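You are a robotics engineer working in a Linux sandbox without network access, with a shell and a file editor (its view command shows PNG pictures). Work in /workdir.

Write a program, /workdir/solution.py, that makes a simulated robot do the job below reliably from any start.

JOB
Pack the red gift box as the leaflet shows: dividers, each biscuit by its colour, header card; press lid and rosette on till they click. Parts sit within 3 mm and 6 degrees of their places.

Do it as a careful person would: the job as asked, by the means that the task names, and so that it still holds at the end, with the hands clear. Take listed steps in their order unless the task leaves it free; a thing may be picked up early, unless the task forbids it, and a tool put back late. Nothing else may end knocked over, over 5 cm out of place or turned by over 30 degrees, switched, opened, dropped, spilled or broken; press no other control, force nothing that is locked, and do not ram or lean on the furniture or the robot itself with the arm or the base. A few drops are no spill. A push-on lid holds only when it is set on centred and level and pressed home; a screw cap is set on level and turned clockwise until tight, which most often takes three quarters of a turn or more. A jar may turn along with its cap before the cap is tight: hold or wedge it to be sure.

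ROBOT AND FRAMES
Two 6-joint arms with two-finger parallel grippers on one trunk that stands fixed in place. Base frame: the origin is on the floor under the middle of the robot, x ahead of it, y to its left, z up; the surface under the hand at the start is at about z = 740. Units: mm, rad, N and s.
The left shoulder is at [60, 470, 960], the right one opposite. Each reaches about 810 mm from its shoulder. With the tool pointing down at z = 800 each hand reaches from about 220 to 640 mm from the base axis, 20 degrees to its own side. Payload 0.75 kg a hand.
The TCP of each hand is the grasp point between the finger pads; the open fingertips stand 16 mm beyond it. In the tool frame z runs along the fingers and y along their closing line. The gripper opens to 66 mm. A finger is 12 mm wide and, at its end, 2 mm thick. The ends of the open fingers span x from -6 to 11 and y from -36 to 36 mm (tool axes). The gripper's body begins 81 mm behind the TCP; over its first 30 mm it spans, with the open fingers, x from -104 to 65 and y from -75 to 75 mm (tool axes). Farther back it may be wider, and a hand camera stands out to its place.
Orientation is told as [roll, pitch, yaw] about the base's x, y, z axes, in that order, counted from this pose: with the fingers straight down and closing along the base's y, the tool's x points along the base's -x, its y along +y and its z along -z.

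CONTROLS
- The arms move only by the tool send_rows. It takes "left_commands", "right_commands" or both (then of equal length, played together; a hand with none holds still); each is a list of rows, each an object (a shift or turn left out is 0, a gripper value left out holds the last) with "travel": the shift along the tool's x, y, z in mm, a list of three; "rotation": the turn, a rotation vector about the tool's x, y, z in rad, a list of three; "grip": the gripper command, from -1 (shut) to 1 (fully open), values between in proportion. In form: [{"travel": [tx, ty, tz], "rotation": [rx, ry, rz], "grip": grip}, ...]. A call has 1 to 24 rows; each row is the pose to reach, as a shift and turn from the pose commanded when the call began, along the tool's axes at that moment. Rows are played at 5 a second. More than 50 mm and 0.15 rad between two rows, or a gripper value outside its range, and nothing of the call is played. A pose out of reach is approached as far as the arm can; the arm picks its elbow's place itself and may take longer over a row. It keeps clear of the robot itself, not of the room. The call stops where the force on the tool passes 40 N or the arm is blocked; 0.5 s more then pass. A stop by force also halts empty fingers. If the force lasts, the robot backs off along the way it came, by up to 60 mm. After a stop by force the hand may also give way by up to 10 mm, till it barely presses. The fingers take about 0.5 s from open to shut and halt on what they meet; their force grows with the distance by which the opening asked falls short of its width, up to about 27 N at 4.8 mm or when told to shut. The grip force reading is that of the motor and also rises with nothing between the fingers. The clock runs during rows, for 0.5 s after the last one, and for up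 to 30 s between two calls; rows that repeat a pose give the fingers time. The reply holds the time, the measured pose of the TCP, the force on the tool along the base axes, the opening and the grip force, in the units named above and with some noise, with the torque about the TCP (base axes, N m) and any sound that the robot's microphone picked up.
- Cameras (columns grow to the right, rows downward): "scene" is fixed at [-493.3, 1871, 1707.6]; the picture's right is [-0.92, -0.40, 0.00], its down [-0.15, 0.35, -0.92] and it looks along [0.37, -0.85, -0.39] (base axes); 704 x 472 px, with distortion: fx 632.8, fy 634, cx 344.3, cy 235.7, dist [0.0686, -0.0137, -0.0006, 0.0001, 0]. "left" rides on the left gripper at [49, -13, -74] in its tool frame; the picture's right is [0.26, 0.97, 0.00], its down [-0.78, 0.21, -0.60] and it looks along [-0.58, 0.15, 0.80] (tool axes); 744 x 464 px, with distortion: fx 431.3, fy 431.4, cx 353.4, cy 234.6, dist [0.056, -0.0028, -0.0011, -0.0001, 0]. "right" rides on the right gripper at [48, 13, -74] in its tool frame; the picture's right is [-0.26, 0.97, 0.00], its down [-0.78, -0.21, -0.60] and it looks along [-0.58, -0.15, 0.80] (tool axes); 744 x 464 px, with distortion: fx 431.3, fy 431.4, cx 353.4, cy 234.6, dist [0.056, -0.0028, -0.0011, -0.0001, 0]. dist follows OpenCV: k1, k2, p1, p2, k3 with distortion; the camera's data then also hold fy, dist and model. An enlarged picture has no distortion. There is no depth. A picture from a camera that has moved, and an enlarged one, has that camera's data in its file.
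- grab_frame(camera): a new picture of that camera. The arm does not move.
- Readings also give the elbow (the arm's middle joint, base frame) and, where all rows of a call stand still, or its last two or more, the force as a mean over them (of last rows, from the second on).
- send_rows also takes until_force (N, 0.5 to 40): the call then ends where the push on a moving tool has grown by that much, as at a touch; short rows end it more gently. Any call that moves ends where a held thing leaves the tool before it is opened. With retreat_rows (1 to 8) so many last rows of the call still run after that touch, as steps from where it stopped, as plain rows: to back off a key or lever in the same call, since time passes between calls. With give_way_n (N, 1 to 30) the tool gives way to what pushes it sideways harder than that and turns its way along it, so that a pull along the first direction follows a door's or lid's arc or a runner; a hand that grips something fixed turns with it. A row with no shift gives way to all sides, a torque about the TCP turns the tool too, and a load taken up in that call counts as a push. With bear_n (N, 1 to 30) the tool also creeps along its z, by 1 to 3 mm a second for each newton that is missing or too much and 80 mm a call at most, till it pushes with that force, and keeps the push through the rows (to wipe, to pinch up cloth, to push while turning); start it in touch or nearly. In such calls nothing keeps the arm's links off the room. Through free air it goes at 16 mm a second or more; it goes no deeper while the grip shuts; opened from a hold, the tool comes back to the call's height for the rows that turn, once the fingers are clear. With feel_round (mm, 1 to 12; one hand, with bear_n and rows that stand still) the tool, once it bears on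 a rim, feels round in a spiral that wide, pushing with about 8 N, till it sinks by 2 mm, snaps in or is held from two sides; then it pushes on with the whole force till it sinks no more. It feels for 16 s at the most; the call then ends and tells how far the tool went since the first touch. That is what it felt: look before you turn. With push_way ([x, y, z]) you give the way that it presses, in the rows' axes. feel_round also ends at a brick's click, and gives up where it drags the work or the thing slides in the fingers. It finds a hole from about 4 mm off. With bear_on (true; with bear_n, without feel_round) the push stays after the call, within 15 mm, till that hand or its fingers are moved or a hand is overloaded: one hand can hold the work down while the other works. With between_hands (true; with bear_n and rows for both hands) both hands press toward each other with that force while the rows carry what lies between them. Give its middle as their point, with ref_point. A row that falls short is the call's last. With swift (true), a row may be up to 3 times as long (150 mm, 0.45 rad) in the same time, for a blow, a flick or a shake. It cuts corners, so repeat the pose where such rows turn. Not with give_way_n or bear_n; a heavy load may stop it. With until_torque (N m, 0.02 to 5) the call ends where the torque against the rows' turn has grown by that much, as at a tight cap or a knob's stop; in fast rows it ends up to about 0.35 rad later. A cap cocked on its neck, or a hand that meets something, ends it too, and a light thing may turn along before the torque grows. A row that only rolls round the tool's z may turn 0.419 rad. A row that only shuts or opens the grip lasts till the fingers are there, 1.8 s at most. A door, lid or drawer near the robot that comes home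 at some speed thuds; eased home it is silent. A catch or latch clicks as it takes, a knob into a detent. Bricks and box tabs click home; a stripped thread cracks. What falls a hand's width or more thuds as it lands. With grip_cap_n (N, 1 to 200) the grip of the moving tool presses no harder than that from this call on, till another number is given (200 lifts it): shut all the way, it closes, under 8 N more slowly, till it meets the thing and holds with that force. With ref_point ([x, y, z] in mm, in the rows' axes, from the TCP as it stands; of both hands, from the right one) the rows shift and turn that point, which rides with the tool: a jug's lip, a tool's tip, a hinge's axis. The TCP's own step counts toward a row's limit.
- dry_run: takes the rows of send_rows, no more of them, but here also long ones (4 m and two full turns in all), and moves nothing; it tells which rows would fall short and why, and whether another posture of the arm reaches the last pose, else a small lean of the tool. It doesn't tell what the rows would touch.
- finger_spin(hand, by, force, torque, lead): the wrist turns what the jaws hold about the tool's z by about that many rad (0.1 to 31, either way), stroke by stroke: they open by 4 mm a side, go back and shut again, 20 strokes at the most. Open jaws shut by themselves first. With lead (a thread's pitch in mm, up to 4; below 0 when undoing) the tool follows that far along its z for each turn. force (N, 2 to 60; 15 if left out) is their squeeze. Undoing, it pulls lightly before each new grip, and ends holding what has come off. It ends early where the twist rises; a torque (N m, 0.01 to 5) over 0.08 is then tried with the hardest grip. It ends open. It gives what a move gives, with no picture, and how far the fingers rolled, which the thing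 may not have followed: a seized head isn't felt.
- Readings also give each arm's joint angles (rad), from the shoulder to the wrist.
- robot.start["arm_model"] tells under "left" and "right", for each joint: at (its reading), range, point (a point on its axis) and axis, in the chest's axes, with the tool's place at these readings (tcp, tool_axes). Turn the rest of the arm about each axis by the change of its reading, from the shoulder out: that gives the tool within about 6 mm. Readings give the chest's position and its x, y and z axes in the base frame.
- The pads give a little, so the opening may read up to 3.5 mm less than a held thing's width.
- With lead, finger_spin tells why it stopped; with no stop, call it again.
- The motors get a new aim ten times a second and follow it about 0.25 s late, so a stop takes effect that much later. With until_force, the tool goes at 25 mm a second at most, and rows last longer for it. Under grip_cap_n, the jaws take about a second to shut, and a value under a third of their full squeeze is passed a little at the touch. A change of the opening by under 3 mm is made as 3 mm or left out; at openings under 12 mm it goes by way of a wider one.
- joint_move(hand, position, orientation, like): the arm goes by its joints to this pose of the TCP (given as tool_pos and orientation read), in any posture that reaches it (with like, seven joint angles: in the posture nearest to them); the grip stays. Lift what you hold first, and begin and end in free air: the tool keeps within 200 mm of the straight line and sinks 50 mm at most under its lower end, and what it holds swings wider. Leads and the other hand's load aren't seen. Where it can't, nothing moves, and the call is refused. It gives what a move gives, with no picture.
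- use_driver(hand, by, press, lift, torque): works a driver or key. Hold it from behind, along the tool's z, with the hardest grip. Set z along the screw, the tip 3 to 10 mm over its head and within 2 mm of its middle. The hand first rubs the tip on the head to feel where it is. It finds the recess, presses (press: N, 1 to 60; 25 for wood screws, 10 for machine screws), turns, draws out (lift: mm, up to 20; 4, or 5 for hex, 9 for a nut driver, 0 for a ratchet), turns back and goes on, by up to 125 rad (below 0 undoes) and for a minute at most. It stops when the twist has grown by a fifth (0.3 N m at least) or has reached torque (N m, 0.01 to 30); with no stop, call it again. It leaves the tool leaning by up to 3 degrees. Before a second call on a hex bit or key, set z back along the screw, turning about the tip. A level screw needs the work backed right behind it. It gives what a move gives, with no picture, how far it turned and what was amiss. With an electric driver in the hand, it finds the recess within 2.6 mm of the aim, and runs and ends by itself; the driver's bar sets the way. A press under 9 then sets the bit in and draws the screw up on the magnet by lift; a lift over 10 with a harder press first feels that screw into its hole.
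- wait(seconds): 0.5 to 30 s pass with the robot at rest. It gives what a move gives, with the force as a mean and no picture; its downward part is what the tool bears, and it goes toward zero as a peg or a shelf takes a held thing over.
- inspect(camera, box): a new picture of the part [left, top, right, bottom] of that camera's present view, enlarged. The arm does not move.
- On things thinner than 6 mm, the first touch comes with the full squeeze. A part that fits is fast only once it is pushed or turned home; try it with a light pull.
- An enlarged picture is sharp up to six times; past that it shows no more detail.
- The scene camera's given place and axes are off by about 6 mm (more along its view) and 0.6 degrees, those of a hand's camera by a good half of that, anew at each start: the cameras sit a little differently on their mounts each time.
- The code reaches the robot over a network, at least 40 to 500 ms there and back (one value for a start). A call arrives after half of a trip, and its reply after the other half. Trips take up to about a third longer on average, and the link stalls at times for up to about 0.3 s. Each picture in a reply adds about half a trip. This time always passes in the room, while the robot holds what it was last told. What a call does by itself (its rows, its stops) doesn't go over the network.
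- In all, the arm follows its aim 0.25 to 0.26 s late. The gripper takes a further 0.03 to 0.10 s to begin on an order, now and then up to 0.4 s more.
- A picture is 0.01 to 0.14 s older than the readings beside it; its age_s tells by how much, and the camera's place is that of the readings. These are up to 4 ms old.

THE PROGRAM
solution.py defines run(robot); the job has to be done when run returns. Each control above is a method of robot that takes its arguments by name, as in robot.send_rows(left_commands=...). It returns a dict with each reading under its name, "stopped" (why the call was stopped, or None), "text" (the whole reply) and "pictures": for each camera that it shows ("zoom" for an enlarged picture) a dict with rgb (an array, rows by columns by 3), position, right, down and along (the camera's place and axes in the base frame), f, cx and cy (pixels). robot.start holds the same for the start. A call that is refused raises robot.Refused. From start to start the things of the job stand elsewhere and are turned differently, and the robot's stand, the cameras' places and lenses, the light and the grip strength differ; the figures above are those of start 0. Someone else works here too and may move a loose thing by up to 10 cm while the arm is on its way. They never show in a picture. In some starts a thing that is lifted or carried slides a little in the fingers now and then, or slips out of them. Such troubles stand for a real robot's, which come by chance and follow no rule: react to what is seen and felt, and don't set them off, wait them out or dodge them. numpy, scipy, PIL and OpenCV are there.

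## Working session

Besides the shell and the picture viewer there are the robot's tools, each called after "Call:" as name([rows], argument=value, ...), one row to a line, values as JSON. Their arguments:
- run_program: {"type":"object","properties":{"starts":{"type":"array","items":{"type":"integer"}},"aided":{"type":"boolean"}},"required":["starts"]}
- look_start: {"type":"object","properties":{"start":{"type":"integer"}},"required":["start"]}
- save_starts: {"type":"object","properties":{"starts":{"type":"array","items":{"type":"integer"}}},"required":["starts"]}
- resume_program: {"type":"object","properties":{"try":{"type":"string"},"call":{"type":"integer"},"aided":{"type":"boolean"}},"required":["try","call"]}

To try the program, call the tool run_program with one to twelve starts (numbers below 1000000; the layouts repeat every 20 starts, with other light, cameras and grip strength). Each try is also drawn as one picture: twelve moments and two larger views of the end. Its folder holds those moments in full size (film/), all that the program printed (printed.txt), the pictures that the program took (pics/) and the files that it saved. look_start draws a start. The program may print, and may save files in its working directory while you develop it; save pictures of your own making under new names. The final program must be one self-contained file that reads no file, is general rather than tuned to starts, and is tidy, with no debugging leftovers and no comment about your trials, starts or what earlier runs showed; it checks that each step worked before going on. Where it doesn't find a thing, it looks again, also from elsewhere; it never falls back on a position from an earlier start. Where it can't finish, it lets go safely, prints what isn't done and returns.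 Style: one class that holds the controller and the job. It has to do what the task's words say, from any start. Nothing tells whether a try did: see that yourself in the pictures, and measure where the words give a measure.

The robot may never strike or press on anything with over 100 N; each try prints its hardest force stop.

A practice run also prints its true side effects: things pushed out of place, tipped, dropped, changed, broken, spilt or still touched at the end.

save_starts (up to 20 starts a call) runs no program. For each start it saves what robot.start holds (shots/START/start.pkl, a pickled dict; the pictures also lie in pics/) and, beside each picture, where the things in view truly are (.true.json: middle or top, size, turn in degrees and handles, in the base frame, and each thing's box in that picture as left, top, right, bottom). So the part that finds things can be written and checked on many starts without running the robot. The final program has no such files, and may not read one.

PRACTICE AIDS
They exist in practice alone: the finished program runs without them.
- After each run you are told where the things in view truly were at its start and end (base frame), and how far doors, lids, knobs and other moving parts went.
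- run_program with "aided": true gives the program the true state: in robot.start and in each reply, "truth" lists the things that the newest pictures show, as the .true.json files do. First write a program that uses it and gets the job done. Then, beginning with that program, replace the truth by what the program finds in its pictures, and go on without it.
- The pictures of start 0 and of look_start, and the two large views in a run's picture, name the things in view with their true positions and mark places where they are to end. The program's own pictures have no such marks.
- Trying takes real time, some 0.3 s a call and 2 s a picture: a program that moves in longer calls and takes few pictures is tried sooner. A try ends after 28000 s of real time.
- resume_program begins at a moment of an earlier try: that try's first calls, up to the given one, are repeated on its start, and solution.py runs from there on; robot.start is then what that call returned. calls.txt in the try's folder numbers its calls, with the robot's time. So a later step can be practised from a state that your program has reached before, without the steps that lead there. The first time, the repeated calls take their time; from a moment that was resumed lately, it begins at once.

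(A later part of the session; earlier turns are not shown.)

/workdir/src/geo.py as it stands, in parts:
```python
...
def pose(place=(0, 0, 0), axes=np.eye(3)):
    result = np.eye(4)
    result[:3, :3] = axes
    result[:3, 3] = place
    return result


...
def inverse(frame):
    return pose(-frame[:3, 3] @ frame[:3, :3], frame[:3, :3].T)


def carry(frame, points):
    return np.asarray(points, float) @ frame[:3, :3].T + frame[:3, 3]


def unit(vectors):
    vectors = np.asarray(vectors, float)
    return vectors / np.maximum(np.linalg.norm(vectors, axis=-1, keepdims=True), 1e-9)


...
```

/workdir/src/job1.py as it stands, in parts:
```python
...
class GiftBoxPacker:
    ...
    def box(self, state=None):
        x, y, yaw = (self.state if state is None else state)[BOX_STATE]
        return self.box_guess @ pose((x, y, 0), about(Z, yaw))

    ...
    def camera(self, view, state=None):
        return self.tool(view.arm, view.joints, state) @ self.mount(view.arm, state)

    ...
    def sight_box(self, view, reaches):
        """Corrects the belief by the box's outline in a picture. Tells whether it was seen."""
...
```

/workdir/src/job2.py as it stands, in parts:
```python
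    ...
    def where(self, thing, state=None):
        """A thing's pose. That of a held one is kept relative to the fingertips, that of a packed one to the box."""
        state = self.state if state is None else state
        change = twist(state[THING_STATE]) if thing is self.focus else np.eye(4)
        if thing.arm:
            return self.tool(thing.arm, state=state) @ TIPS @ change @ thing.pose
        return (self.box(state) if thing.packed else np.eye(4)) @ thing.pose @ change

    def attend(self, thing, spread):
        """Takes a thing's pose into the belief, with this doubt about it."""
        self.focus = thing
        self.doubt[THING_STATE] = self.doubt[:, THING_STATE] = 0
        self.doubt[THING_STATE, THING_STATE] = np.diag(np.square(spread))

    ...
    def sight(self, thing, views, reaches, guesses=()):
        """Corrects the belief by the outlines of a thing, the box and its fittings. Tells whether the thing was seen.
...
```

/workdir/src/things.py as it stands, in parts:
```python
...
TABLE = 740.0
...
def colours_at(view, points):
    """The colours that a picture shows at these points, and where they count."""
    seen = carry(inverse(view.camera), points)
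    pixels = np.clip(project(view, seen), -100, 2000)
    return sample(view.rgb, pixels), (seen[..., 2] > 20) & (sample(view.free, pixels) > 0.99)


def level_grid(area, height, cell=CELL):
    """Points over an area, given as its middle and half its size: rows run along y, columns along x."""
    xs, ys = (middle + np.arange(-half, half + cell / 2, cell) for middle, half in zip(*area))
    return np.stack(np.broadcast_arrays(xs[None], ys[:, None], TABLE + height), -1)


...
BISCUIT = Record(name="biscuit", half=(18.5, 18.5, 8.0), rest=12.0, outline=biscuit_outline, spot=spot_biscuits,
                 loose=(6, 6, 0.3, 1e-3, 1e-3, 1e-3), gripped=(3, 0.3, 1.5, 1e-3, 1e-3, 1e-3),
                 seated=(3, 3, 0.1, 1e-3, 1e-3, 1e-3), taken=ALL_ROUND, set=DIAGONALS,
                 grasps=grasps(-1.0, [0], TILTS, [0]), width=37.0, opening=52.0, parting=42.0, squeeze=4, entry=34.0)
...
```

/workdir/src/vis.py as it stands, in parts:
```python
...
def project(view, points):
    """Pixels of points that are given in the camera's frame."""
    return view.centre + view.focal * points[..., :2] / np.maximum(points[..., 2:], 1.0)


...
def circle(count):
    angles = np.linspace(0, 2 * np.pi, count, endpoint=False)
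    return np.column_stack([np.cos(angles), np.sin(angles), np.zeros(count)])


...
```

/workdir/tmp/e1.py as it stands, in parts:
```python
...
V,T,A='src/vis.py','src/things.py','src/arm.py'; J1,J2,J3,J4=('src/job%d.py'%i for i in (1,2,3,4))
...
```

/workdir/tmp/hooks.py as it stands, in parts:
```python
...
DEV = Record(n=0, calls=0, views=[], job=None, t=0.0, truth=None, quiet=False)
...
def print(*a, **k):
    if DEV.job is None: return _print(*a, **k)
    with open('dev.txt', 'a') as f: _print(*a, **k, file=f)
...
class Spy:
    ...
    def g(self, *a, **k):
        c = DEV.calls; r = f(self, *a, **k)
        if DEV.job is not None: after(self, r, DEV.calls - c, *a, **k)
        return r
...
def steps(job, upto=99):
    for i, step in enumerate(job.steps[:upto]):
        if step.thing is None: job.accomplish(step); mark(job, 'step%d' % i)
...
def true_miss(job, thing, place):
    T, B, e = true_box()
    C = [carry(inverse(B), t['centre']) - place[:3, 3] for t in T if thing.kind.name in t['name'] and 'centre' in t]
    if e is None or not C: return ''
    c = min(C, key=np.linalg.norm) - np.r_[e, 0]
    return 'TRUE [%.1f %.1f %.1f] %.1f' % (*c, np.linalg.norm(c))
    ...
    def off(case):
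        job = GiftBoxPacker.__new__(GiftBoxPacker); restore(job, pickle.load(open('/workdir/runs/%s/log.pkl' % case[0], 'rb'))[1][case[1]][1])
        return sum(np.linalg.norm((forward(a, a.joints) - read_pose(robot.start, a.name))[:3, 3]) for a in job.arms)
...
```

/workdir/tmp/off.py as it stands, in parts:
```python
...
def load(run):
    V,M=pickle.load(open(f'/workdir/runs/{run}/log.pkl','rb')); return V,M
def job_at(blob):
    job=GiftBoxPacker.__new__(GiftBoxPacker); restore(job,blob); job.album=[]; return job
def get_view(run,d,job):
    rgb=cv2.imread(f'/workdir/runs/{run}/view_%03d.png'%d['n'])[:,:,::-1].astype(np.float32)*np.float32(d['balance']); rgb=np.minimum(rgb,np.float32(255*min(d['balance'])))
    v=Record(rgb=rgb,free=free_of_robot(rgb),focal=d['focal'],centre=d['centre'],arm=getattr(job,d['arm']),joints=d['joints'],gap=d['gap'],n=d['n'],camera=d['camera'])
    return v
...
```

Call:
run_program(starts=[20], aided=true)

```text
start 20: the program crashed; ended at 143 s after 77 calls; force stops 0; side effects: none; picture: runs/034_start20/film.png
truly, at the start (base frame, mm): long divider middle [364.0, -300.0, 762.0], turned -90.0 degrees; long divider middle [396.0, -300.0, 762.0], turned -90.0 degrees; short divider middle [268.0, -300.0, 762.0], turned -90.0 degrees; short divider middle [300.0, -300.0, 762.0], turned -90.0 degrees; short divider middle [332.0, -300.0, 762.0], turned -90.0 degrees; iced biscuit middle [391.0, 292.0, 752.0], turned -143.0 degrees; iced biscuit middle [314.0, 166.0, 752.0], turned -48.0 degrees; iced biscuit middle [318.0, 232.0, 752.0], turned -31.0 degrees; iced biscuit middle [331.0, 367.0, 752.0], turned 30.0 degrees; iced biscuit middle [387.0, 227.0, 752.0], turned 22.0 degrees; iced biscuit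 middle [397.0, 358.0, 752.0], turned 159.0 degrees; iced biscuit middle [325.0, 298.0, 752.0], turned -50.0 degrees; iced biscuit middle [451.0, 220.0, 752.0], turned -97.0 degrees; iced biscuit middle [459.0, 284.0, 752.0], turned 123.0 degrees; iced biscuit middle [377.0, 158.0, 752.0], turned -117.0 degrees; iced biscuit middle [445.0, 152.0, 752.0], turned -125.0 degrees
truly, at the end (base frame, mm): long divider middle [364.0, -300.0, 762.0], turned -90.0 degrees; long divider middle [396.0, -300.0, 762.0], turned -90.0 degrees; short divider middle [268.0, -300.0, 762.0], turned -90.0 degrees; short divider middle [300.0, -300.0, 762.0], turned -90.0 degrees; short divider middle [332.0, -300.0, 762.0], turned -90.0 degrees; iced biscuit middle [391.0, 292.0, 752.0], turned -143.0 degrees; iced biscuit middle [314.0, 166.0, 752.0], turned -48.0 degrees; iced biscuit middle [318.0, 232.0, 752.0], turned -31.0 degrees; iced biscuit middle [331.0, 367.0, 752.0], turned 30.0 degrees; iced biscuit middle [387.0, 227.0, 752.0], turned 22.0 degrees; iced biscuit middle [397.0, 358.0, 752.0], turned 159.0 degrees; iced biscuit middle [325.0, 298.0, 752.0], turned -50.0 degrees; iced biscuit middle [451.0, 220.0, 752.0], turned -97.0 degrees; iced biscuit middle [459.0, 284.0, 752.0], turned 123.0 degrees; iced biscuit middle [377.0, 158.0, 752.0], turned -117.0 degrees; iced biscuit middle [445.0, 152.0, 752.0], turned -125.0 degrees
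Traceback (most recent call last):
  File "solution.py", line 2047, in run
    def run(robot): dev_run(robot,body)
                    ~~~~~~~^^^^^^^^^^^^
  File "solution.py", line 1981, in dev_run
    MARKS['end'] = (DEV.calls, dump(job))
                               ~~~~^^^^^
  File "solution.py", line 1941, in dump
    p.dump(d); return f.getvalue()
    ~~~~~~^^^
AttributeError: Can't get local object 'body.<locals>.follow'
```

```bash
cd /workdir; cat runs/034*/dev.txt | cut -c1-150
```

```text
joints [-0.93  1.09  0.79  0.13  0.67 -0.22] [-0.93  0.87  0.91  0.12  0.76 -0.21]
   slide True [-0.8 -0.8 -2.0 | 0.0 0.0 -0.1] [ 5. -8. -1.] gap 66.1 call 6
   slide True [-0.7 -0.3 1.8 | 0.0 0.1 0.1] [ 4. -5.  0.] gap 66.1 call 7
     want [ 0.9  3.   0.   1.1 -2.8  1.6] got [ 0.6 -0.8  2.8  3.5 -0.5 -0.6]
     want [ 0.1  2.7  0.  -0.6 -5.4  0.9] got [ 0.2  2.   0.7  1.1 -5.6 -0.9]
   settle 2 True [0.2 0.2 0.3 | 0.1 -0.1 0.1]
   slide True [-1.0 0.6 -5.3 | 0.4 0.3 -0.3] [ 12. -17.   0.] gap 66.1 call 10
   slide True [-0.1 0.7 1.9 | -0.1 0.1 0.1] [-7.  8. -0.] gap 66.1 call 11
     want [-0.6  3.7  0.   0.9 -5.5  0.8] got [-0.8  0.2  6.   3.7 -2.6 -1.4]
     want [ 0.   0.   0.  -1.4 -9.2  0.9] got [ 0.1 -0.6  1.5  2.8 -9.7 -2. ]
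     want [-0.4  0.   0.  -2.5 -1.2  1.2] got [-0.4 -0.7 -0.3  0.2  1.1 -0.4]
   settle 3 True [0.1 0.4 1.1 | -0.2 -0.3 0.1]
   slide True [-0.9 -0.5 -3.0 | 0.2 0.2 0.0] [ 10. -14.  -0.] gap 66.1 call 15
   slide True [0.9 0.8 0.0 | -0.1 0.1 -0.0] [  8. -10.   1.] gap 66.1 call 16
     want [-2.   0.   0.   0.8 -0.1 -1.2] got [-0.9 -0.9  2.5  0.6 -2.5 -2.1]
   settle 1 True [0.4 0.5 -0.1 | -0.1 0.1 -0.0]
   slide True [0.6 -0.8 -0.9 | 0.0 0.0 0.1] [ 2. -3. -2.] gap 66.1 call 18
   slide True [-0.5 1.0 -0.7 | 0.1 0.1 0.2] [ 3. -3.  2.] gap 66.1 call 19
     want [-0.2  0.   0.   0.4 -6.7  1.5] got [-0.3 -0.3 -0.   0.8 -1.6 -0.8]
     want [ 0.   0.   0.  -0.2 -4.9  1.9] got [ 0.   1.4 -5.5 -0.2  3.   0.5]
   settle 2 True [-0.0 0.2 0.6 | 0.0 0.0 0.2]
joints [-1.06  1.07  0.91  0.42  0.47 -0.58] [-1.06  0.84  1.04  0.36  0.56 -0.51]
   slide True [-0.4 0.8 -0.1 | 0.2 0.2 0.1] [-6. 10. -3.] gap 66.1 call 23
   slide True [0.5 0.9 -0.1 | 0.1 -0.2 0.3] [-1.  3. -1.] gap 66.1 call 24
     want [-0.7  0.   0.  -1.9 -3.4  1.8] got [-1.3  1.8 -4.6 -2.8 -1.3  3.5]
     want [ 0.4  0.   0.  -1.9  4.   1.4] got [ 0.2 -0.9  0.9 -8.2  5.6  7.9]
     want [ 1.3  0.   0.  -0.5 -3.3  0.6] got [ 0.1  0.4 -2.6 -1.4  2.   1.7]
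     want [ 1.2  0.   0.  -1.5 -1.5  1.1] got [-0.8 -1.2  1.9  5.4 -1.4 -6.8]
     want [ 1.5  0.   0.  -2.9 -2.   3. ] got [ 0.8 -0.9  1.  -1.9 -6.5  0.7]
     want [ 1.2  0.   0.  -3.3  3.2  3.9] got [ 1.8  0.4 -1.6 -9.6  3.1 12.6]
   settle 6 True [-0.1 -0.3 1.4 | -0.1 0.1 -0.1]
   slide True [-1.5 1.1 0.7 | -0.0 0.1 -0.1] [-3.  7. -3.] gap 66.1 call 31
   slide True [-0.7 -0.1 -0.4 | 0.1 -0.0 -0.2] [-4.  8. -2.] gap 66.1 call 32
     want [ 1.   0.   0.   0.3 -2.  -2.3] got [ 0.  -0.5 -0.3  2.7  0.5 -3.6]
   settle 1 True [-0.4 0.0 0.1 | 0.1 -0.1 -0.1]
   slide True [-0.2 0.5 -1.6 | 0.3 -0.0 -0.0] [ 1. -3.  0.] gap 66.1 call 34
   slide True [-0.6 0.3 -1.3 | 0.2 0.2 -0.1] [-4.  7. -2.] gap 66.1 call 35
     want [ 0.5  0.   0.   3.2 -3.7 -2.8] got [-0.2 -1.1 -0.1  6.  -1.5 -3.6]
   settle 1 True [-0.1 0.1 -0.1 | 0.1 -0.0 -0.1]
   slide True [0.1 0.3 -1.3 | 0.3 0.1 -0.0] [-6.  8. -2.] gap 66.1 call 37
   slide True [1.3 0.1 0.3 | 0.0 -0.2 0.2] [ 2. -3. -1.] gap 66.1 call 38
     want [-2.   0.   0.  -1.2  4.2  0.4] got [-4.6  0.5 -3.8  0.4  9.4 -3.1]
     want [ 2.1  0.   0.  -1.8  0.6  2.6] got [ 0.5  0.2 -0.7 -0.3  0.5  1.4]
     want [ 1.7  0.   0.  -2.3  1.1  2.2] got [ 1.2 -0.1 -1.2 -2.6  0.7  2.6]
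     want [ 0.8  0.   0.  -2.9  2.1  2.6] got [ 1.1 -0.4 -1.4 -8.4  9.7  8.2]
     want [ 0.7  0.   0.  -2.1 -5.9  2.1] got [  0.1  -1.7   4.7   8.4 -13.2  -9. ]
   settle 5 True [0.3 -0.1 1.4 | 0.1 -0.0 0.3]
joints [-0.87  1.02  0.89  0.05  0.79 -0.12] [-0.87  0.81  0.98  0.05  0.9  -0.11]
   slide True [0.1 -0.6 3.3 | -0.2 -0.2 0.2] [-10.  11.  -2.] gap 66.1 call 45
   slide True [0.8 0.1 -2.4 | 0.1 -0.1 0.0] [ 4. -5. -2.] gap 66.1 call 46
     want [-0.6 -4.3  0.  -2.2  4.5 -0.3] got [-2.9 -1.5  1.6 -2.8  2.7 -2.7]
     want [ 2.4 -3.5  0.   0.4  0.   1.6] got [ 0.1 -0.7  1.   0.4 -7.3  0.8]
     want [ 2.3 -3.2  0.  -0.1  6.1  1.1] got [ 1.2  0.1 -1.3  0.9  5.4  3.3]
     want [ 1.2 -2.7  0.  -1.4  2.3 -0.7] got [ 1.6 -1.5  4.4 -3.5 -5.3 -1.9]
   settle 4 True [-0.0 -0.2 -1.9 | -0.2 -0.0 0.1]
   slide True [0.8 0.6 0.2 | -0.0 -0.0 0.1] [-8.  9. -3.] gap 66.1 call 51
   slide True [-0.5 0.6 -1.6 | 0.1 0.1 0.1] [ 7. -8. -1.] gap 66.1 call 52
     want [-0.2  0.   0.   1.  -4.2  0.3] got [  0.1  -1.5   3.1   8.  -10.   -1.4]
     want [-1.2  0.   0.  -3.3  2.3 -0.9] got [-1.   1.6 -3.5 -0.   8.9 -1.7]
     want [-0.4  0.   0.  -2.7 -2.6 -0.1] got [-0.2 -1.6  2.9 -1.  -3.4 -1.4]
     want [-0.1  0.   0.  -1.9 -2.4  0.9] got [-0.1  0.2 -0.8  0.   0.6 -0.1]
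   settle 4 True [0.0 0.5 -1.1 | 0.1 -0.3 0.1]
   slide True [0.0 -1.0 -2.3 | -0.1 -0.1 0.0] [ 3. -3. -2.] gap 66.1 call 57
   slide True [-0.6 -0.7 -0.2 | -0.0 0.0 -0.1] [ 0. -4.  1.] gap 66.1 call 58
     want [ 1.3  0.   0.   0.3  0.9 -0.3] got [ 1.9 -0.2 -0.7 -1.6  5.8 -1.8]
     want [-0.4  0.   0.   1.3 -3.8  1.2] got [-0.1  0.3 -3.2 -4.3 -4.5  7.2]
     want [ 0.6  0.   0.   1.6  4.8 -1.2] got [ 0.9 -0.6  1.3  0.8  2.4 -2.4]
   settle 3 True [0.1 -0.1 0.8 | -0.1 0.2 -0.0]
   slide True [0.4 1.5 0.3 | 0.3 -0.0 0.0] [ 1. -2. -2.] gap 66.1 call 62
   slide True [0.1 0.0 0.0 | -0.1 0.0 0.1] [ 6. -9.  1.] gap 66.1 call 63
   settle 0 True [0.1 0.0 0.0 | -0.1 0.0 0.1]
joints [-0.88  0.84  1.21  0.04  0.8  -0.12] [-0.88  0.64  1.25  0.03  0.95 -0.11]
   slide True [0.8 0.6 0.3 | -0.0 -0.2 0.1] [ 6. -7.  1.] gap 66.1 call 65
   slide True [0.5 0.2 -0.8 | 0.0 0.0 0.0] [-2.  4. -2.] gap 66.1 call 66
   settle 0 True [0.5 0.2 -0.8 | 0.0 0.0 0.0]
   slide True [0.6 1.2 -1.6 | 0.3 0.1 -0.1] [-3.  5. -4.] gap 66.1 call 67
   slide True [-0.2 -0.1 0.4 | -0.0 -0.0 -0.1] [-6.  9. -3.] gap 66.1 call 68
   settle 0 True [-0.2 -0.1 0.4 | -0.0 -0.0 -0.1]
   slide True [-0.8 -1.7 -1.9 | -0.2 -0.2 -0.2] [  9. -12.   0.] gap 66.1 call 69
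   slide True [-1.1 -0.5 -0.4 | 0.0 0.0 0.1] [ 2. -3. -0.] gap 66.1 call 70
     want [ 1.9  0.   0.   0.6 -2.   1.8] got [ 2.4 -0.1  0.4  2.4 -6.1  0.9]
     want [-0.6  0.   0.  -1.3  3.5  0.9] got [-1.   0.7  0.1 -4.2  0.9  6.3]
     want [ 1.1  0.   0.   0.1  2.2 -1.6] got [-0.6 -1.5  3.5  5.3 -0.6 -7.6]
   settle 3 True [-0.3 0.1 -0.9 | 0.0 -0.2 0.1]
   slide True [-0.1 -0.1 1.5 | -0.2 -0.0 0.0] [ 3. -6.  1.] gap 66.1 call 74
   slide True [0.4 -0.6 0.3 | -0.1 -0.1 -0.1] [ 5. -8.  0.] gap 66.1 call 75
     want [ 0.2  0.   0.  -0.2  3.7 -0.8] got [-0.1 -0.9  3.7 -0.5  2.1  0.2]
     want [ 0.3  0.   0.   0.3 -3.6 -0.9] got [ 0.   0.  -0.9  0.1 -0.1 -0. ]
   settle 2 True [-0.4 0.2 -0.3 | 0.1 0.1 -0.1]
[[  4.41  20.88   3.47   4.1    3.63   4.05]
 [ -2.44 -23.18  -9.49  -2.9   -3.98  -2.1 ]]
```

```bash
cd /workdir; cat > tmp/x1.py <<'E'
exec(open('tmp/off.py').read())
run='033_start20'; V,M=load(run); DEV.quiet=True
ims=[]
for n in (15,):
    job=job_at(V[n+1]['state']); views=[get_view(run,V[k],job) for k in (n,n+1)]
    job.sight_box(views[1],(4,2,1))
    for idx in (15,12):
        t=job.steps[idx].thing; t.pose=job.steps[idx].place; job.attend(t,t.kind.seated)
        R=[]; _f=fit
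        def fit(*a,**k):
            r=_f(*a,**k); R.append(r); return r
        print(job.sight(t,views,(6,3,1.5,0.8)),t.pose[:3,3],DEV.fit); fit=_f
        for v in views:
            c=project(v,carry(inverse(job.camera(v)),job.where(t)[:3,3])).astype(int)
            raw=np.clip((v.rgb/255)**0.6*300,0,255).astype(np.uint8)[:,:,::-1]
            crop=cv2.resize(cv2.getRectSubPix(raw,(120,120),(float(c[0]),float(c[1]))),None,fx=3.3,fy=3.3,interpolation=cv2.INTER_CUBIC)
            a=crop.copy(); i=[k for k,it in enumerate(R[-1].items) if it[0] is v][0]; _,o,pl=R[-1].items[i]
            f=lambda p:tuple(int(x) for x in ((p-c+59.5)+0.5)*3.3)
            for e in o(inverse(pl)[:3,3]):
                for p in project(v,carry(pl,e.points)): cv2.circle(a,f(p),1,(255,255,0),-1)
            for p in R[-1].matches[i].pixels: cv2.circle(a,f(p),2,(0,255,0),-1)
            ims.append(np.vstack([crop[::-1,::-1],a[::-1,::-1]]))
cv2.imwrite('tmp/a.jpg',np.hstack(ims))
E
python tmp/x1.py
```

```text
True [ 45.65 -23.39  11.97] v15 59/123 rest 288/483 s6 46%
True [ -1.05 -70.43  12.03] v15 80/108 rest 287/480 s2 73%
```

View /workdir/tmp/a.jpg

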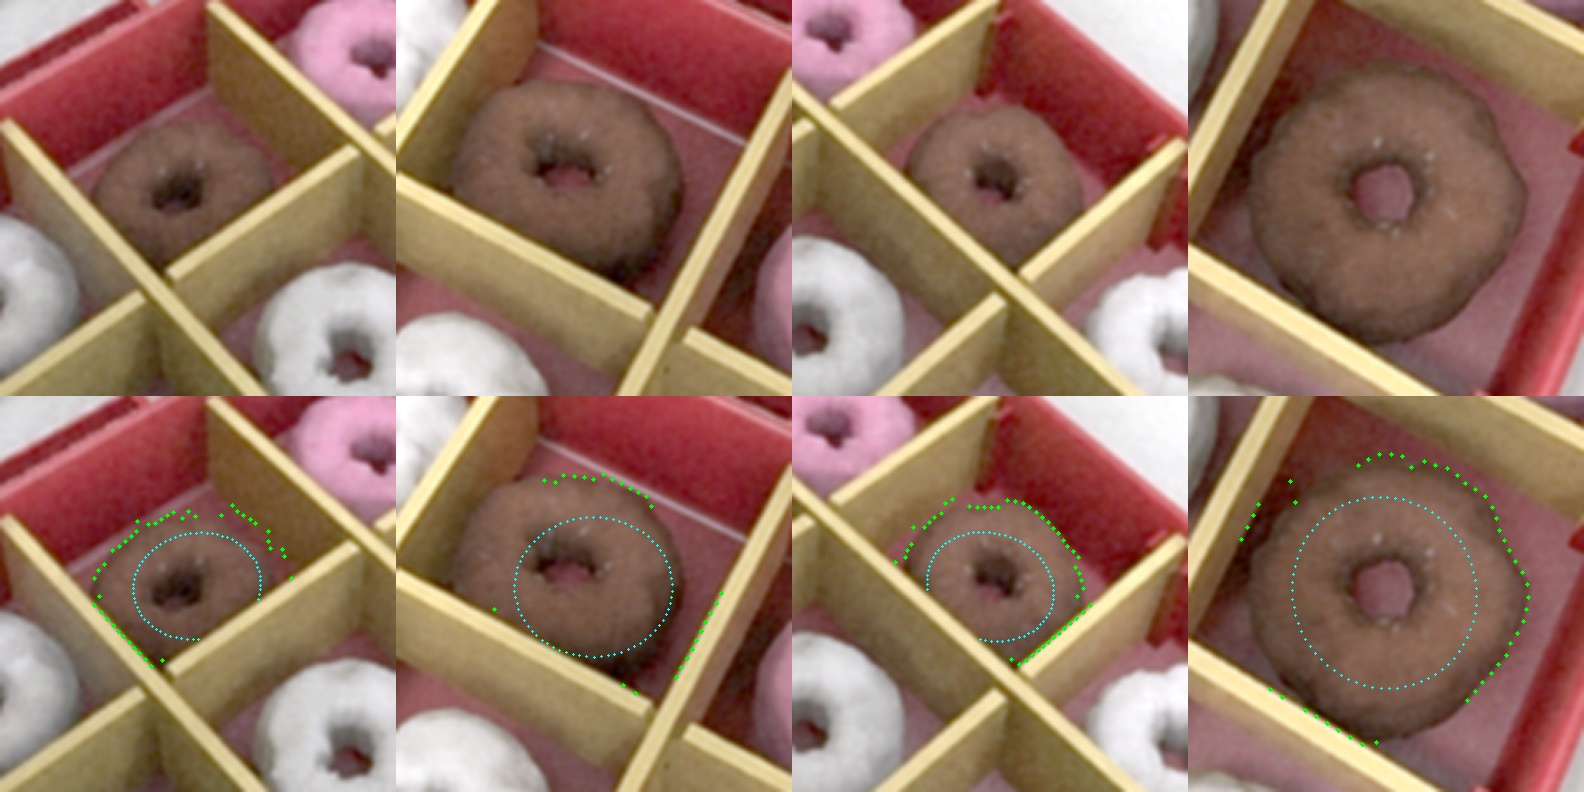

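```bash
cd /workdir; cat > tmp/x2.py <<'E'
exec(open('tmp/off.py').read())
run='033_start20'; V,M=load(run); DEV.quiet=True
def hole(views,place,h,r0,r1,r2,cell=0.4):
    points=level_grid((place[:2],(22,22)),place[2]-TABLE+h,cell)
    r=np.linalg.norm(points[...,:2]-place[:2],axis=-1)
    k=(r>r1)*(r<r2)/np.sum((r>r1)*(r<r2))-(r<r0)/np.sum(r<r0)
    out=[]
    for v in views:
        rgb,c=colours_at(v,points); g=np.log(rgb[...,1]+10); g=np.minimum(g,np.median(g[(r>7)&(r<14)]))
        s=cv2.filter2D(g,-1,k); s[r>8]=-9; out.append(s if c[r<18].mean()>0.95 else None)
    pk=lambda s:(points[np.unravel_index(s.argmax(),s.shape)][:2]-place[:2],s.max())
    return [pk(s) if s is not None else None for s in out], pk(sum(s for s in out if s is not None))
ex=[d['n'] for d in V if d['who']=='examine'][::2]; data=[]
for n in ex:
    job=job_at(V[n+1]['state']); views=[get_view(run,V[k],job) for k in (n,n+1)]
    job.sight_box(views[1],(4,2,1))
    for v in views: v.camera=job.camera(v)
    DEV.job=job; DEV.truth=V[n+1]['truth']; side=1 if n<5 else -1
    for st in job.steps:
        if st.kind is BISCUIT and side*st.place[1,3]>0:
            t=true_miss(job,st.thing,st.place); t=np.array([float(x) for x in t[6:t.index(']')].split()])[:2]
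            if np.linalg.norm(t)<15: data.append((n,st.colour,views,job.box()@st.place,t,job.box()))
    DEV.job=None
for h in (0,2,4,6):
  for rr in ((5,7,12),(6,8,13),(7,8,12)):
    E=[];D=[]
    for n,c,views,f,t,B in data:
        one,(p,s)=hole(views,f[:3,3],h,*rr); E.append(p@B[:2,:2]-t)
        if all(o is not None for o in one): D.append(one[0][0]-one[1][0])
    E=np.array(E); print(h,rr,'mean',E.mean(0),'sd',E.std(0),'max %.1f'%np.linalg.norm(E,axis=1).max(),'views differ',np.mean(D,0),np.std(D,0))
for n,c,views,f,t,B in data[:12]+data[-18:]:
    one,(p,s)=hole(views,f[:3,3],2,6,8,13); print(n,c,t,p@B[:2,:2],'%.2f'%s,[o and (o[0].round(1),round(float(o[1]),2)) for o in one])
E
python tmp/x2.py
```

```text
Traceback (most recent call last):
  File "/workdir/tmp/x2.py", line 28, in <module>
    one,(p,s)=hole(views,f[:3,3],h,*rr); E.append(p@B[:2,:2]-t)
              ~~~~^^^^^^^^^^^^^^^^^^^^^
  File "/workdir/tmp/x2.py", line 12, in hole
    return [pk(s) if s is not None else None for s in out], pk(sum(s for s in out if s is not None))
                                                            ~~^^^^^^^^^^^^^^^^^^^^^^^^^^^^^^^^^^^^^^
  File "/workdir/tmp/x2.py", line 11, in <lambda>
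    pk=lambda s:(points[np.unravel_index(s.argmax(),s.shape)][:2]-place[:2],s.max())
                                         ^^^^^^^^
AttributeError: 'int' object has no attribute 'argmax'
```

```bash
cd /workdir; sed -i 's/s if c\[r<18\].mean()>0.95 else None/s if c[r<14].mean()>0.5 else None/; s/pk(sum(s for s in out if s is not None))/pk(sum((s for s in out if s is not None),0*r))/' tmp/x2.py; python tmp/x2.py
```

```text
0 (5, 7, 12) mean [ 2.29 -1.5 ] sd [1.03 1.7 ] max 5.1 views differ [ 0.98 -4.16] [1.91 1.78]
0 (6, 8, 13) mean [ 2.29 -1.2 ] sd [1.16 1.8 ] max 5.6 views differ [ 0.48 -4.26] [2.61 2.47]
0 (7, 8, 12) mean [ 2.46 -1.38] sd [1.39 2.03] max 6.3 views differ [ 0.91 -4.94] [2.45 2.36]
2 (5, 7, 12) mean [ 1.65 -1.04] sd [0.77 1.07] max 3.8 views differ [ 0.74 -2.98] [1.88 1.67]
2 (6, 8, 13) mean [ 1.78 -1.02] sd [0.96 1.33] max 4.4 views differ [ 0.6  -3.41] [2.28 2.11]
2 (7, 8, 12) mean [ 1.92 -1.09] sd [1.23 1.6 ] max 5.0 views differ [ 1.01 -4.09] [2.05 1.82]
4 (5, 7, 12) mean [ 1.05 -0.66] sd [0.73 0.66] max 2.8 views differ [ 0.48 -1.78] [1.8  1.47]
4 (6, 8, 13) mean [ 1.27 -0.81] sd [0.92 0.93] max 3.6 views differ [ 0.36 -2.27] [2.14 1.92]
4 (7, 8, 12) mean [ 1.51 -1.  ] sd [1.11 1.19] max 4.8 views differ [ 0.81 -2.95] [1.92 1.74]
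6 (5, 7, 12) mean [ 0.46 -0.3 ] sd [0.96 0.53] max 2.6 views differ [ 0.25 -0.62] [1.74 1.36]
6 (6, 8, 13) mean [ 0.66 -0.5 ] sd [0.96 0.67] max 3.4 views differ [ 0.4  -1.29] [1.68 1.56]
6 (7, 8, 12) mean [ 0.97 -0.67] sd [1.15 0.91] max 4.3 views differ [ 0.6  -1.72] [1.78 1.68]
0 brown [1.1 0.1] [2.  1.6] 0.59 [None, (array([2. , 1.6]), 0.59)]
0 pink [0.  0.1] [ 0.8 -2.4] 1.01 [(array([ 0.8, -2.4]), 1.01), None]
0 green [0. 1.] [ 1.2 -0. ] 1.65 [(array([ 1.6, -2. ]), 0.9), (array([1.2, 2. ]), 0.89)]
0 green [0.1 1.9] [2.41 3.2 ] 0.76 [None, (array([2.4, 3.2]), 0.76)]
0 white [0.  1.9] [2.4 0.4] 1.64 [(array([ 2.8, -1.6]), 0.9), (array([2. , 2.4]), 0.9)]
3 brown [ 1. -0.] [2.  1.2] 0.59 [None, (array([2. , 1.2]), 0.59)]
3 pink [-0. -0.] [ 1.2 -2. ] 1.01 [(array([ 1.2, -2. ]), 1.01), None]
3 green [-0.  1.] [1.2 0.4] 1.70 [(array([ 1.6, -1.2]), 0.91), (array([1.2, 2. ]), 0.88)]
3 green [-0.  2.] [2.4 3.2] 0.78 [None, (array([2.4, 3.2]), 0.78)]
3 white [ 2. -1.] [ 4.  -1.6] 1.53 [(array([ 4.4, -3.6]), 0.81), (array([ 3.2, -0. ]), 0.84)]
5 green [-1.  1.] [-0.8  2. ] 0.73 [(array([-6.4,  4.8]), 0.47), (array([-0. ,  1.6]), 0.76)]
5 white [0. 1.] [ 2.8 -2.4] 0.77 [(array([ 2.8, -2.4]), 0.77), None]
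15 green [-1.   0.8] [ 2.  -1.2] 0.94 [(array([ 3.2, -3.2]), 0.59), (array([-0. ,  1.6]), 0.75)]
15 white [0.  0.8] [ 2.8 -2.4] 0.78 [(array([ 2.8, -2.4]), 0.78), None]
15 white [-1.   1.8] [0.8 1.2] 1.62 [(array([ 1.6, -0.4]), 0.93), (array([-0. ,  3.6]), 0.86)]
15 brown [-1.   0.8] [0.4 0.4] 0.78 [(array([ 1.2, -2. ]), 0.62), (array([-0.4,  2.4]), 0.31)]
15 brown [-3.   5.8] [-0.   4.4] 0.84 [(array([1.2, 3.2]), 0.62), (array([-0.4,  7.2]), 0.33)]
15 pink [0.  0.8] [1.6 0. ] 1.50 [(array([ 2.4, -2. ]), 0.77), (array([0.8, 1.6]), 0.91)]
18 green [-1.   0.8] [ 2.  -1.2] 0.72 [(array([ 3.2, -3.6]), 0.42), (array([0.4, 2. ]), 0.76)]
18 white [0.1 0.8] [ 2.4 -2.8] 0.77 [(array([ 2.4, -2.8]), 0.77), None]
18 white [-1.   1.8] [0.4 0.8] 1.61 [(array([ 0.8, -0.8]), 0.91), (array([0.4, 3.6]), 0.86)]
18 brown [-0.9  0.8] [-0.   0.4] 0.76 [(array([ 0.4, -2. ]), 0.59), (array([-0.8,  2. ]), 0.32)]
18 brown [-4.   4.8] [-0.8  3.2] 0.93 [(array([-0.4,  1.6]), 0.63), (array([-1.2,  6. ]), 0.41)]
18 pink [0.1 0.8] [1.2 0. ] 1.51 [(array([ 1.6, -2. ]), 0.72), (array([0.8, 2. ]), 0.95)]
21 green [-1.   0.8] [-1.6  2.4] 0.95 [(array([-6.4,  4.8]), 0.62), (array([-0. ,  1.6]), 0.76)]
21 white [0.  0.8] [ 2.  -2.4] 0.77 [(array([ 2. , -2.4]), 0.77), None]
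21 white [-1.   1.8] [0.4 1.2] 1.68 [(array([ 0.8, -0.4]), 0.94), (array([-0. ,  3.6]), 0.87)]
21 brown [-1.   0.8] [-0.   0.4] 0.78 [(array([ 0.4, -2. ]), 0.6), (array([-0.4,  2. ]), 0.29)]
21 brown [-2.   6.8] [1.2 5.2] 0.83 [(array([1.6, 3.6]), 0.59), (array([0.8, 7.6]), 0.33)]
21 pink [0.  0.8] [1.2 0. ] 1.55 [(array([ 1.6, -1.6]), 0.74), (array([0.8, 1.6]), 0.94)]
```

```bash
cd /workdir; python - <<'E'
s=open('tmp/x2.py').read()
s=s.replace("rgb,c=colours_at(v,points);","rgb,c=colours_at(v,points); c=rgb.max(-1)>0;").replace("c[r<14].mean()>0.5","c[r<18].mean()>0.98")
s=s[:s.index('for h in (0,2')]+'''
for h in (6,7,8,9):
  for rr in ((4,6,11),(5,7,12),(5,6,10)):
    E=[];D=[]
    for n,c,views,f,t,B in data:
        one,(p,s)=hole(views,f[:3,3],h,*rr); E.append(p@B[:2,:2]-t)
        if all(o is not None for o in one): D.append(one[0][0]-one[1][0])
    E=np.array(E); print(h,rr,'mean',E.mean(0),'sd',E.std(0),'max %.1f'%np.linalg.norm(E,axis=1).max(),'views differ',np.mean(D,0),np.std(D,0))
for n,c,views,f,t,B in data[:6]+data[-12:]:
    one,(p,s)=hole(views,f[:3,3],7.5,5,7,12); print(n,c,t,p@B[:2,:2],'%.2f'%s,[o and (o[0].round(1),round(float(o[1]),2)) for o in one],[np.degrees(np.arccos(unit(v.camera[:3,3]-f[:3,3])[2])).round() for v in views])
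'''
open('tmp/x2.py','w').write(s)
E
python tmp/x2.py
```

```text
6 (4, 6, 11) mean [-2.88 -3.15] sd [7.07 7.66] max 31.1 views differ [ 0.56 -0.92] [0.52 1.48]
6 (5, 7, 12) mean [-2.52 -3.16] sd [7.19 7.65] max 31.1 views differ [ 0.55 -0.8 ] [0.41 0.39]
6 (5, 6, 10) mean [-2.52 -3.16] sd [7.19 7.65] max 31.1 views differ [ 0.55 -0.79] [0.42 0.36]
7 (4, 6, 11) mean [-3.21 -2.92] sd [6.95 7.76] max 31.1 views differ [ 0.45 -0.35] [0.47 1.43]
7 (5, 7, 12) mean [-2.79 -2.98] sd [7.1  7.72] max 31.1 views differ [ 0.49 -0.13] [0.41 0.36]
7 (5, 6, 10) mean [-2.84 -2.99] sd [7.08 7.72] max 31.1 views differ [ 0.45 -0.17] [0.38 0.42]
8 (4, 6, 11) mean [-3.58 -2.65] sd [6.83 7.88] max 31.1 views differ [0.4  0.31] [0.45 1.44]
8 (5, 7, 12) mean [-3.14 -2.87] sd [6.98 7.78] max 31.1 views differ [0.31 0.39] [0.49 0.39]
8 (5, 6, 10) mean [-3.15 -2.84] sd [6.98 7.79] max 31.1 views differ [0.33 0.43] [0.47 0.41]
9 (4, 6, 11) mean [-3.84 -2.47] sd [6.75 7.97] max 31.1 views differ [0.31 0.96] [0.55 1.47]
9 (5, 7, 12) mean [-3.43 -2.66] sd [6.89 7.88] max 31.1 views differ [0.24 1.09] [0.45 0.39]
9 (5, 6, 10) mean [-3.42 -2.66] sd [6.89 7.88] max 31.1 views differ [0.25 1.09] [0.46 0.41]
0 brown [1.1 0.1] [ 1.6 -0.4] 0.71 [None, (array([ 1.6, -0.4]), 0.71)] [np.float64(11.0), np.float64(22.0)]
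0 pink [0.  0.1] [0.8 0.4] 1.23 [(array([0.8, 0.4]), 1.23), None] [np.float64(23.0), np.float64(9.0)]
0 green [0. 1.] [-0.4  1.2] 2.31 [(array([-0.4,  1.2]), 1.17), (array([-0.8,  1.2]), 1.14)] [np.float64(28.0), np.float64(19.0)]
0 green [0.1 1.9] [-0.8  0.4] 2.03 [(array([-0.4,  0.4]), 1.08), (array([-1.2,  0.4]), 0.97)] [np.float64(31.0), np.float64(35.0)]
0 white [0.  1.9] [-1.2  1.2] 2.33 [(array([-0.8,  1.2]), 1.16), (array([-1.6,  1.6]), 1.2)] [np.float64(35.0), np.float64(30.0)]
3 brown [ 1. -0.] [ 1.6 -0.8] 0.72 [None, (array([ 1.6, -0.8]), 0.72)] [np.float64(10.0), np.float64(22.0)]
18 green [-1.   0.8] [-21.98 -22.02] 0.00 [None, None] [np.float64(23.0), np.float64(14.0)]
18 white [0.1 0.8] [0.8 1.2] 0.97 [(array([0.8, 1.2]), 0.97), None] [np.float64(31.0), np.float64(1.0)]
18 white [-1.   1.8] [-1.2  1.6] 2.25 [(array([-1.6,  2. ]), 1.15), (array([-1.2,  1.6]), 1.11)] [np.float64(28.0), np.float64(19.0)]
18 brown [-0.9  0.8] [-1.6  1.6] 1.07 [(array([-1.6,  1.2]), 0.75), (array([-1.6,  2. ]), 0.32)] [np.float64(35.0), np.float64(13.0)]
18 brown [-4.   4.8] [-3.6  4. ] 1.31 [(array([-3.6,  4. ]), 0.76), (array([-4.,  4.]), 0.55)] [np.float64(35.0), np.float64(28.0)]
18 pink [0.1 0.8] [-2.   1.6] 2.05 [(array([-1.6,  1.6]), 0.89), (array([-2. ,  1.6]), 1.16)] [np.float64(39.0), np.float64(25.0)]
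21 green [-1.   0.8] [-21.99 -22.01] 0.00 [None, None] [np.float64(23.0), np.float64(14.0)]
21 white [0.  0.8] [0.8 1.6] 0.97 [(array([0.8, 1.6]), 0.97), None] [np.float64(31.0), np.float64(1.0)]
21 white [-1.   1.8] [-1.6  1.6] 2.27 [(array([-1.6,  2. ]), 1.17), (array([-1.2,  1.6]), 1.12)] [np.float64(28.0), np.float64(19.0)]
21 brown [-1.   0.8] [-1.6  1.6] 1.08 [(array([-2. ,  1.6]), 0.78), (array([-1.6,  1.6]), 0.3)] [np.float64(34.0), np.float64(13.0)]
21 brown [-2.   6.8] [-2.  6.] 1.24 [(array([-2.,  6.]), 0.73), (array([-2.4,  5.6]), 0.51)] [np.float64(34.0), np.float64(28.0)]
21 pink [0.  0.8] [-2.   1.6] 2.05 [(array([-2. ,  1.6]), 0.89), (array([-2. ,  1.6]), 1.15)] [np.float64(39.0), np.float64(25.0)]
```

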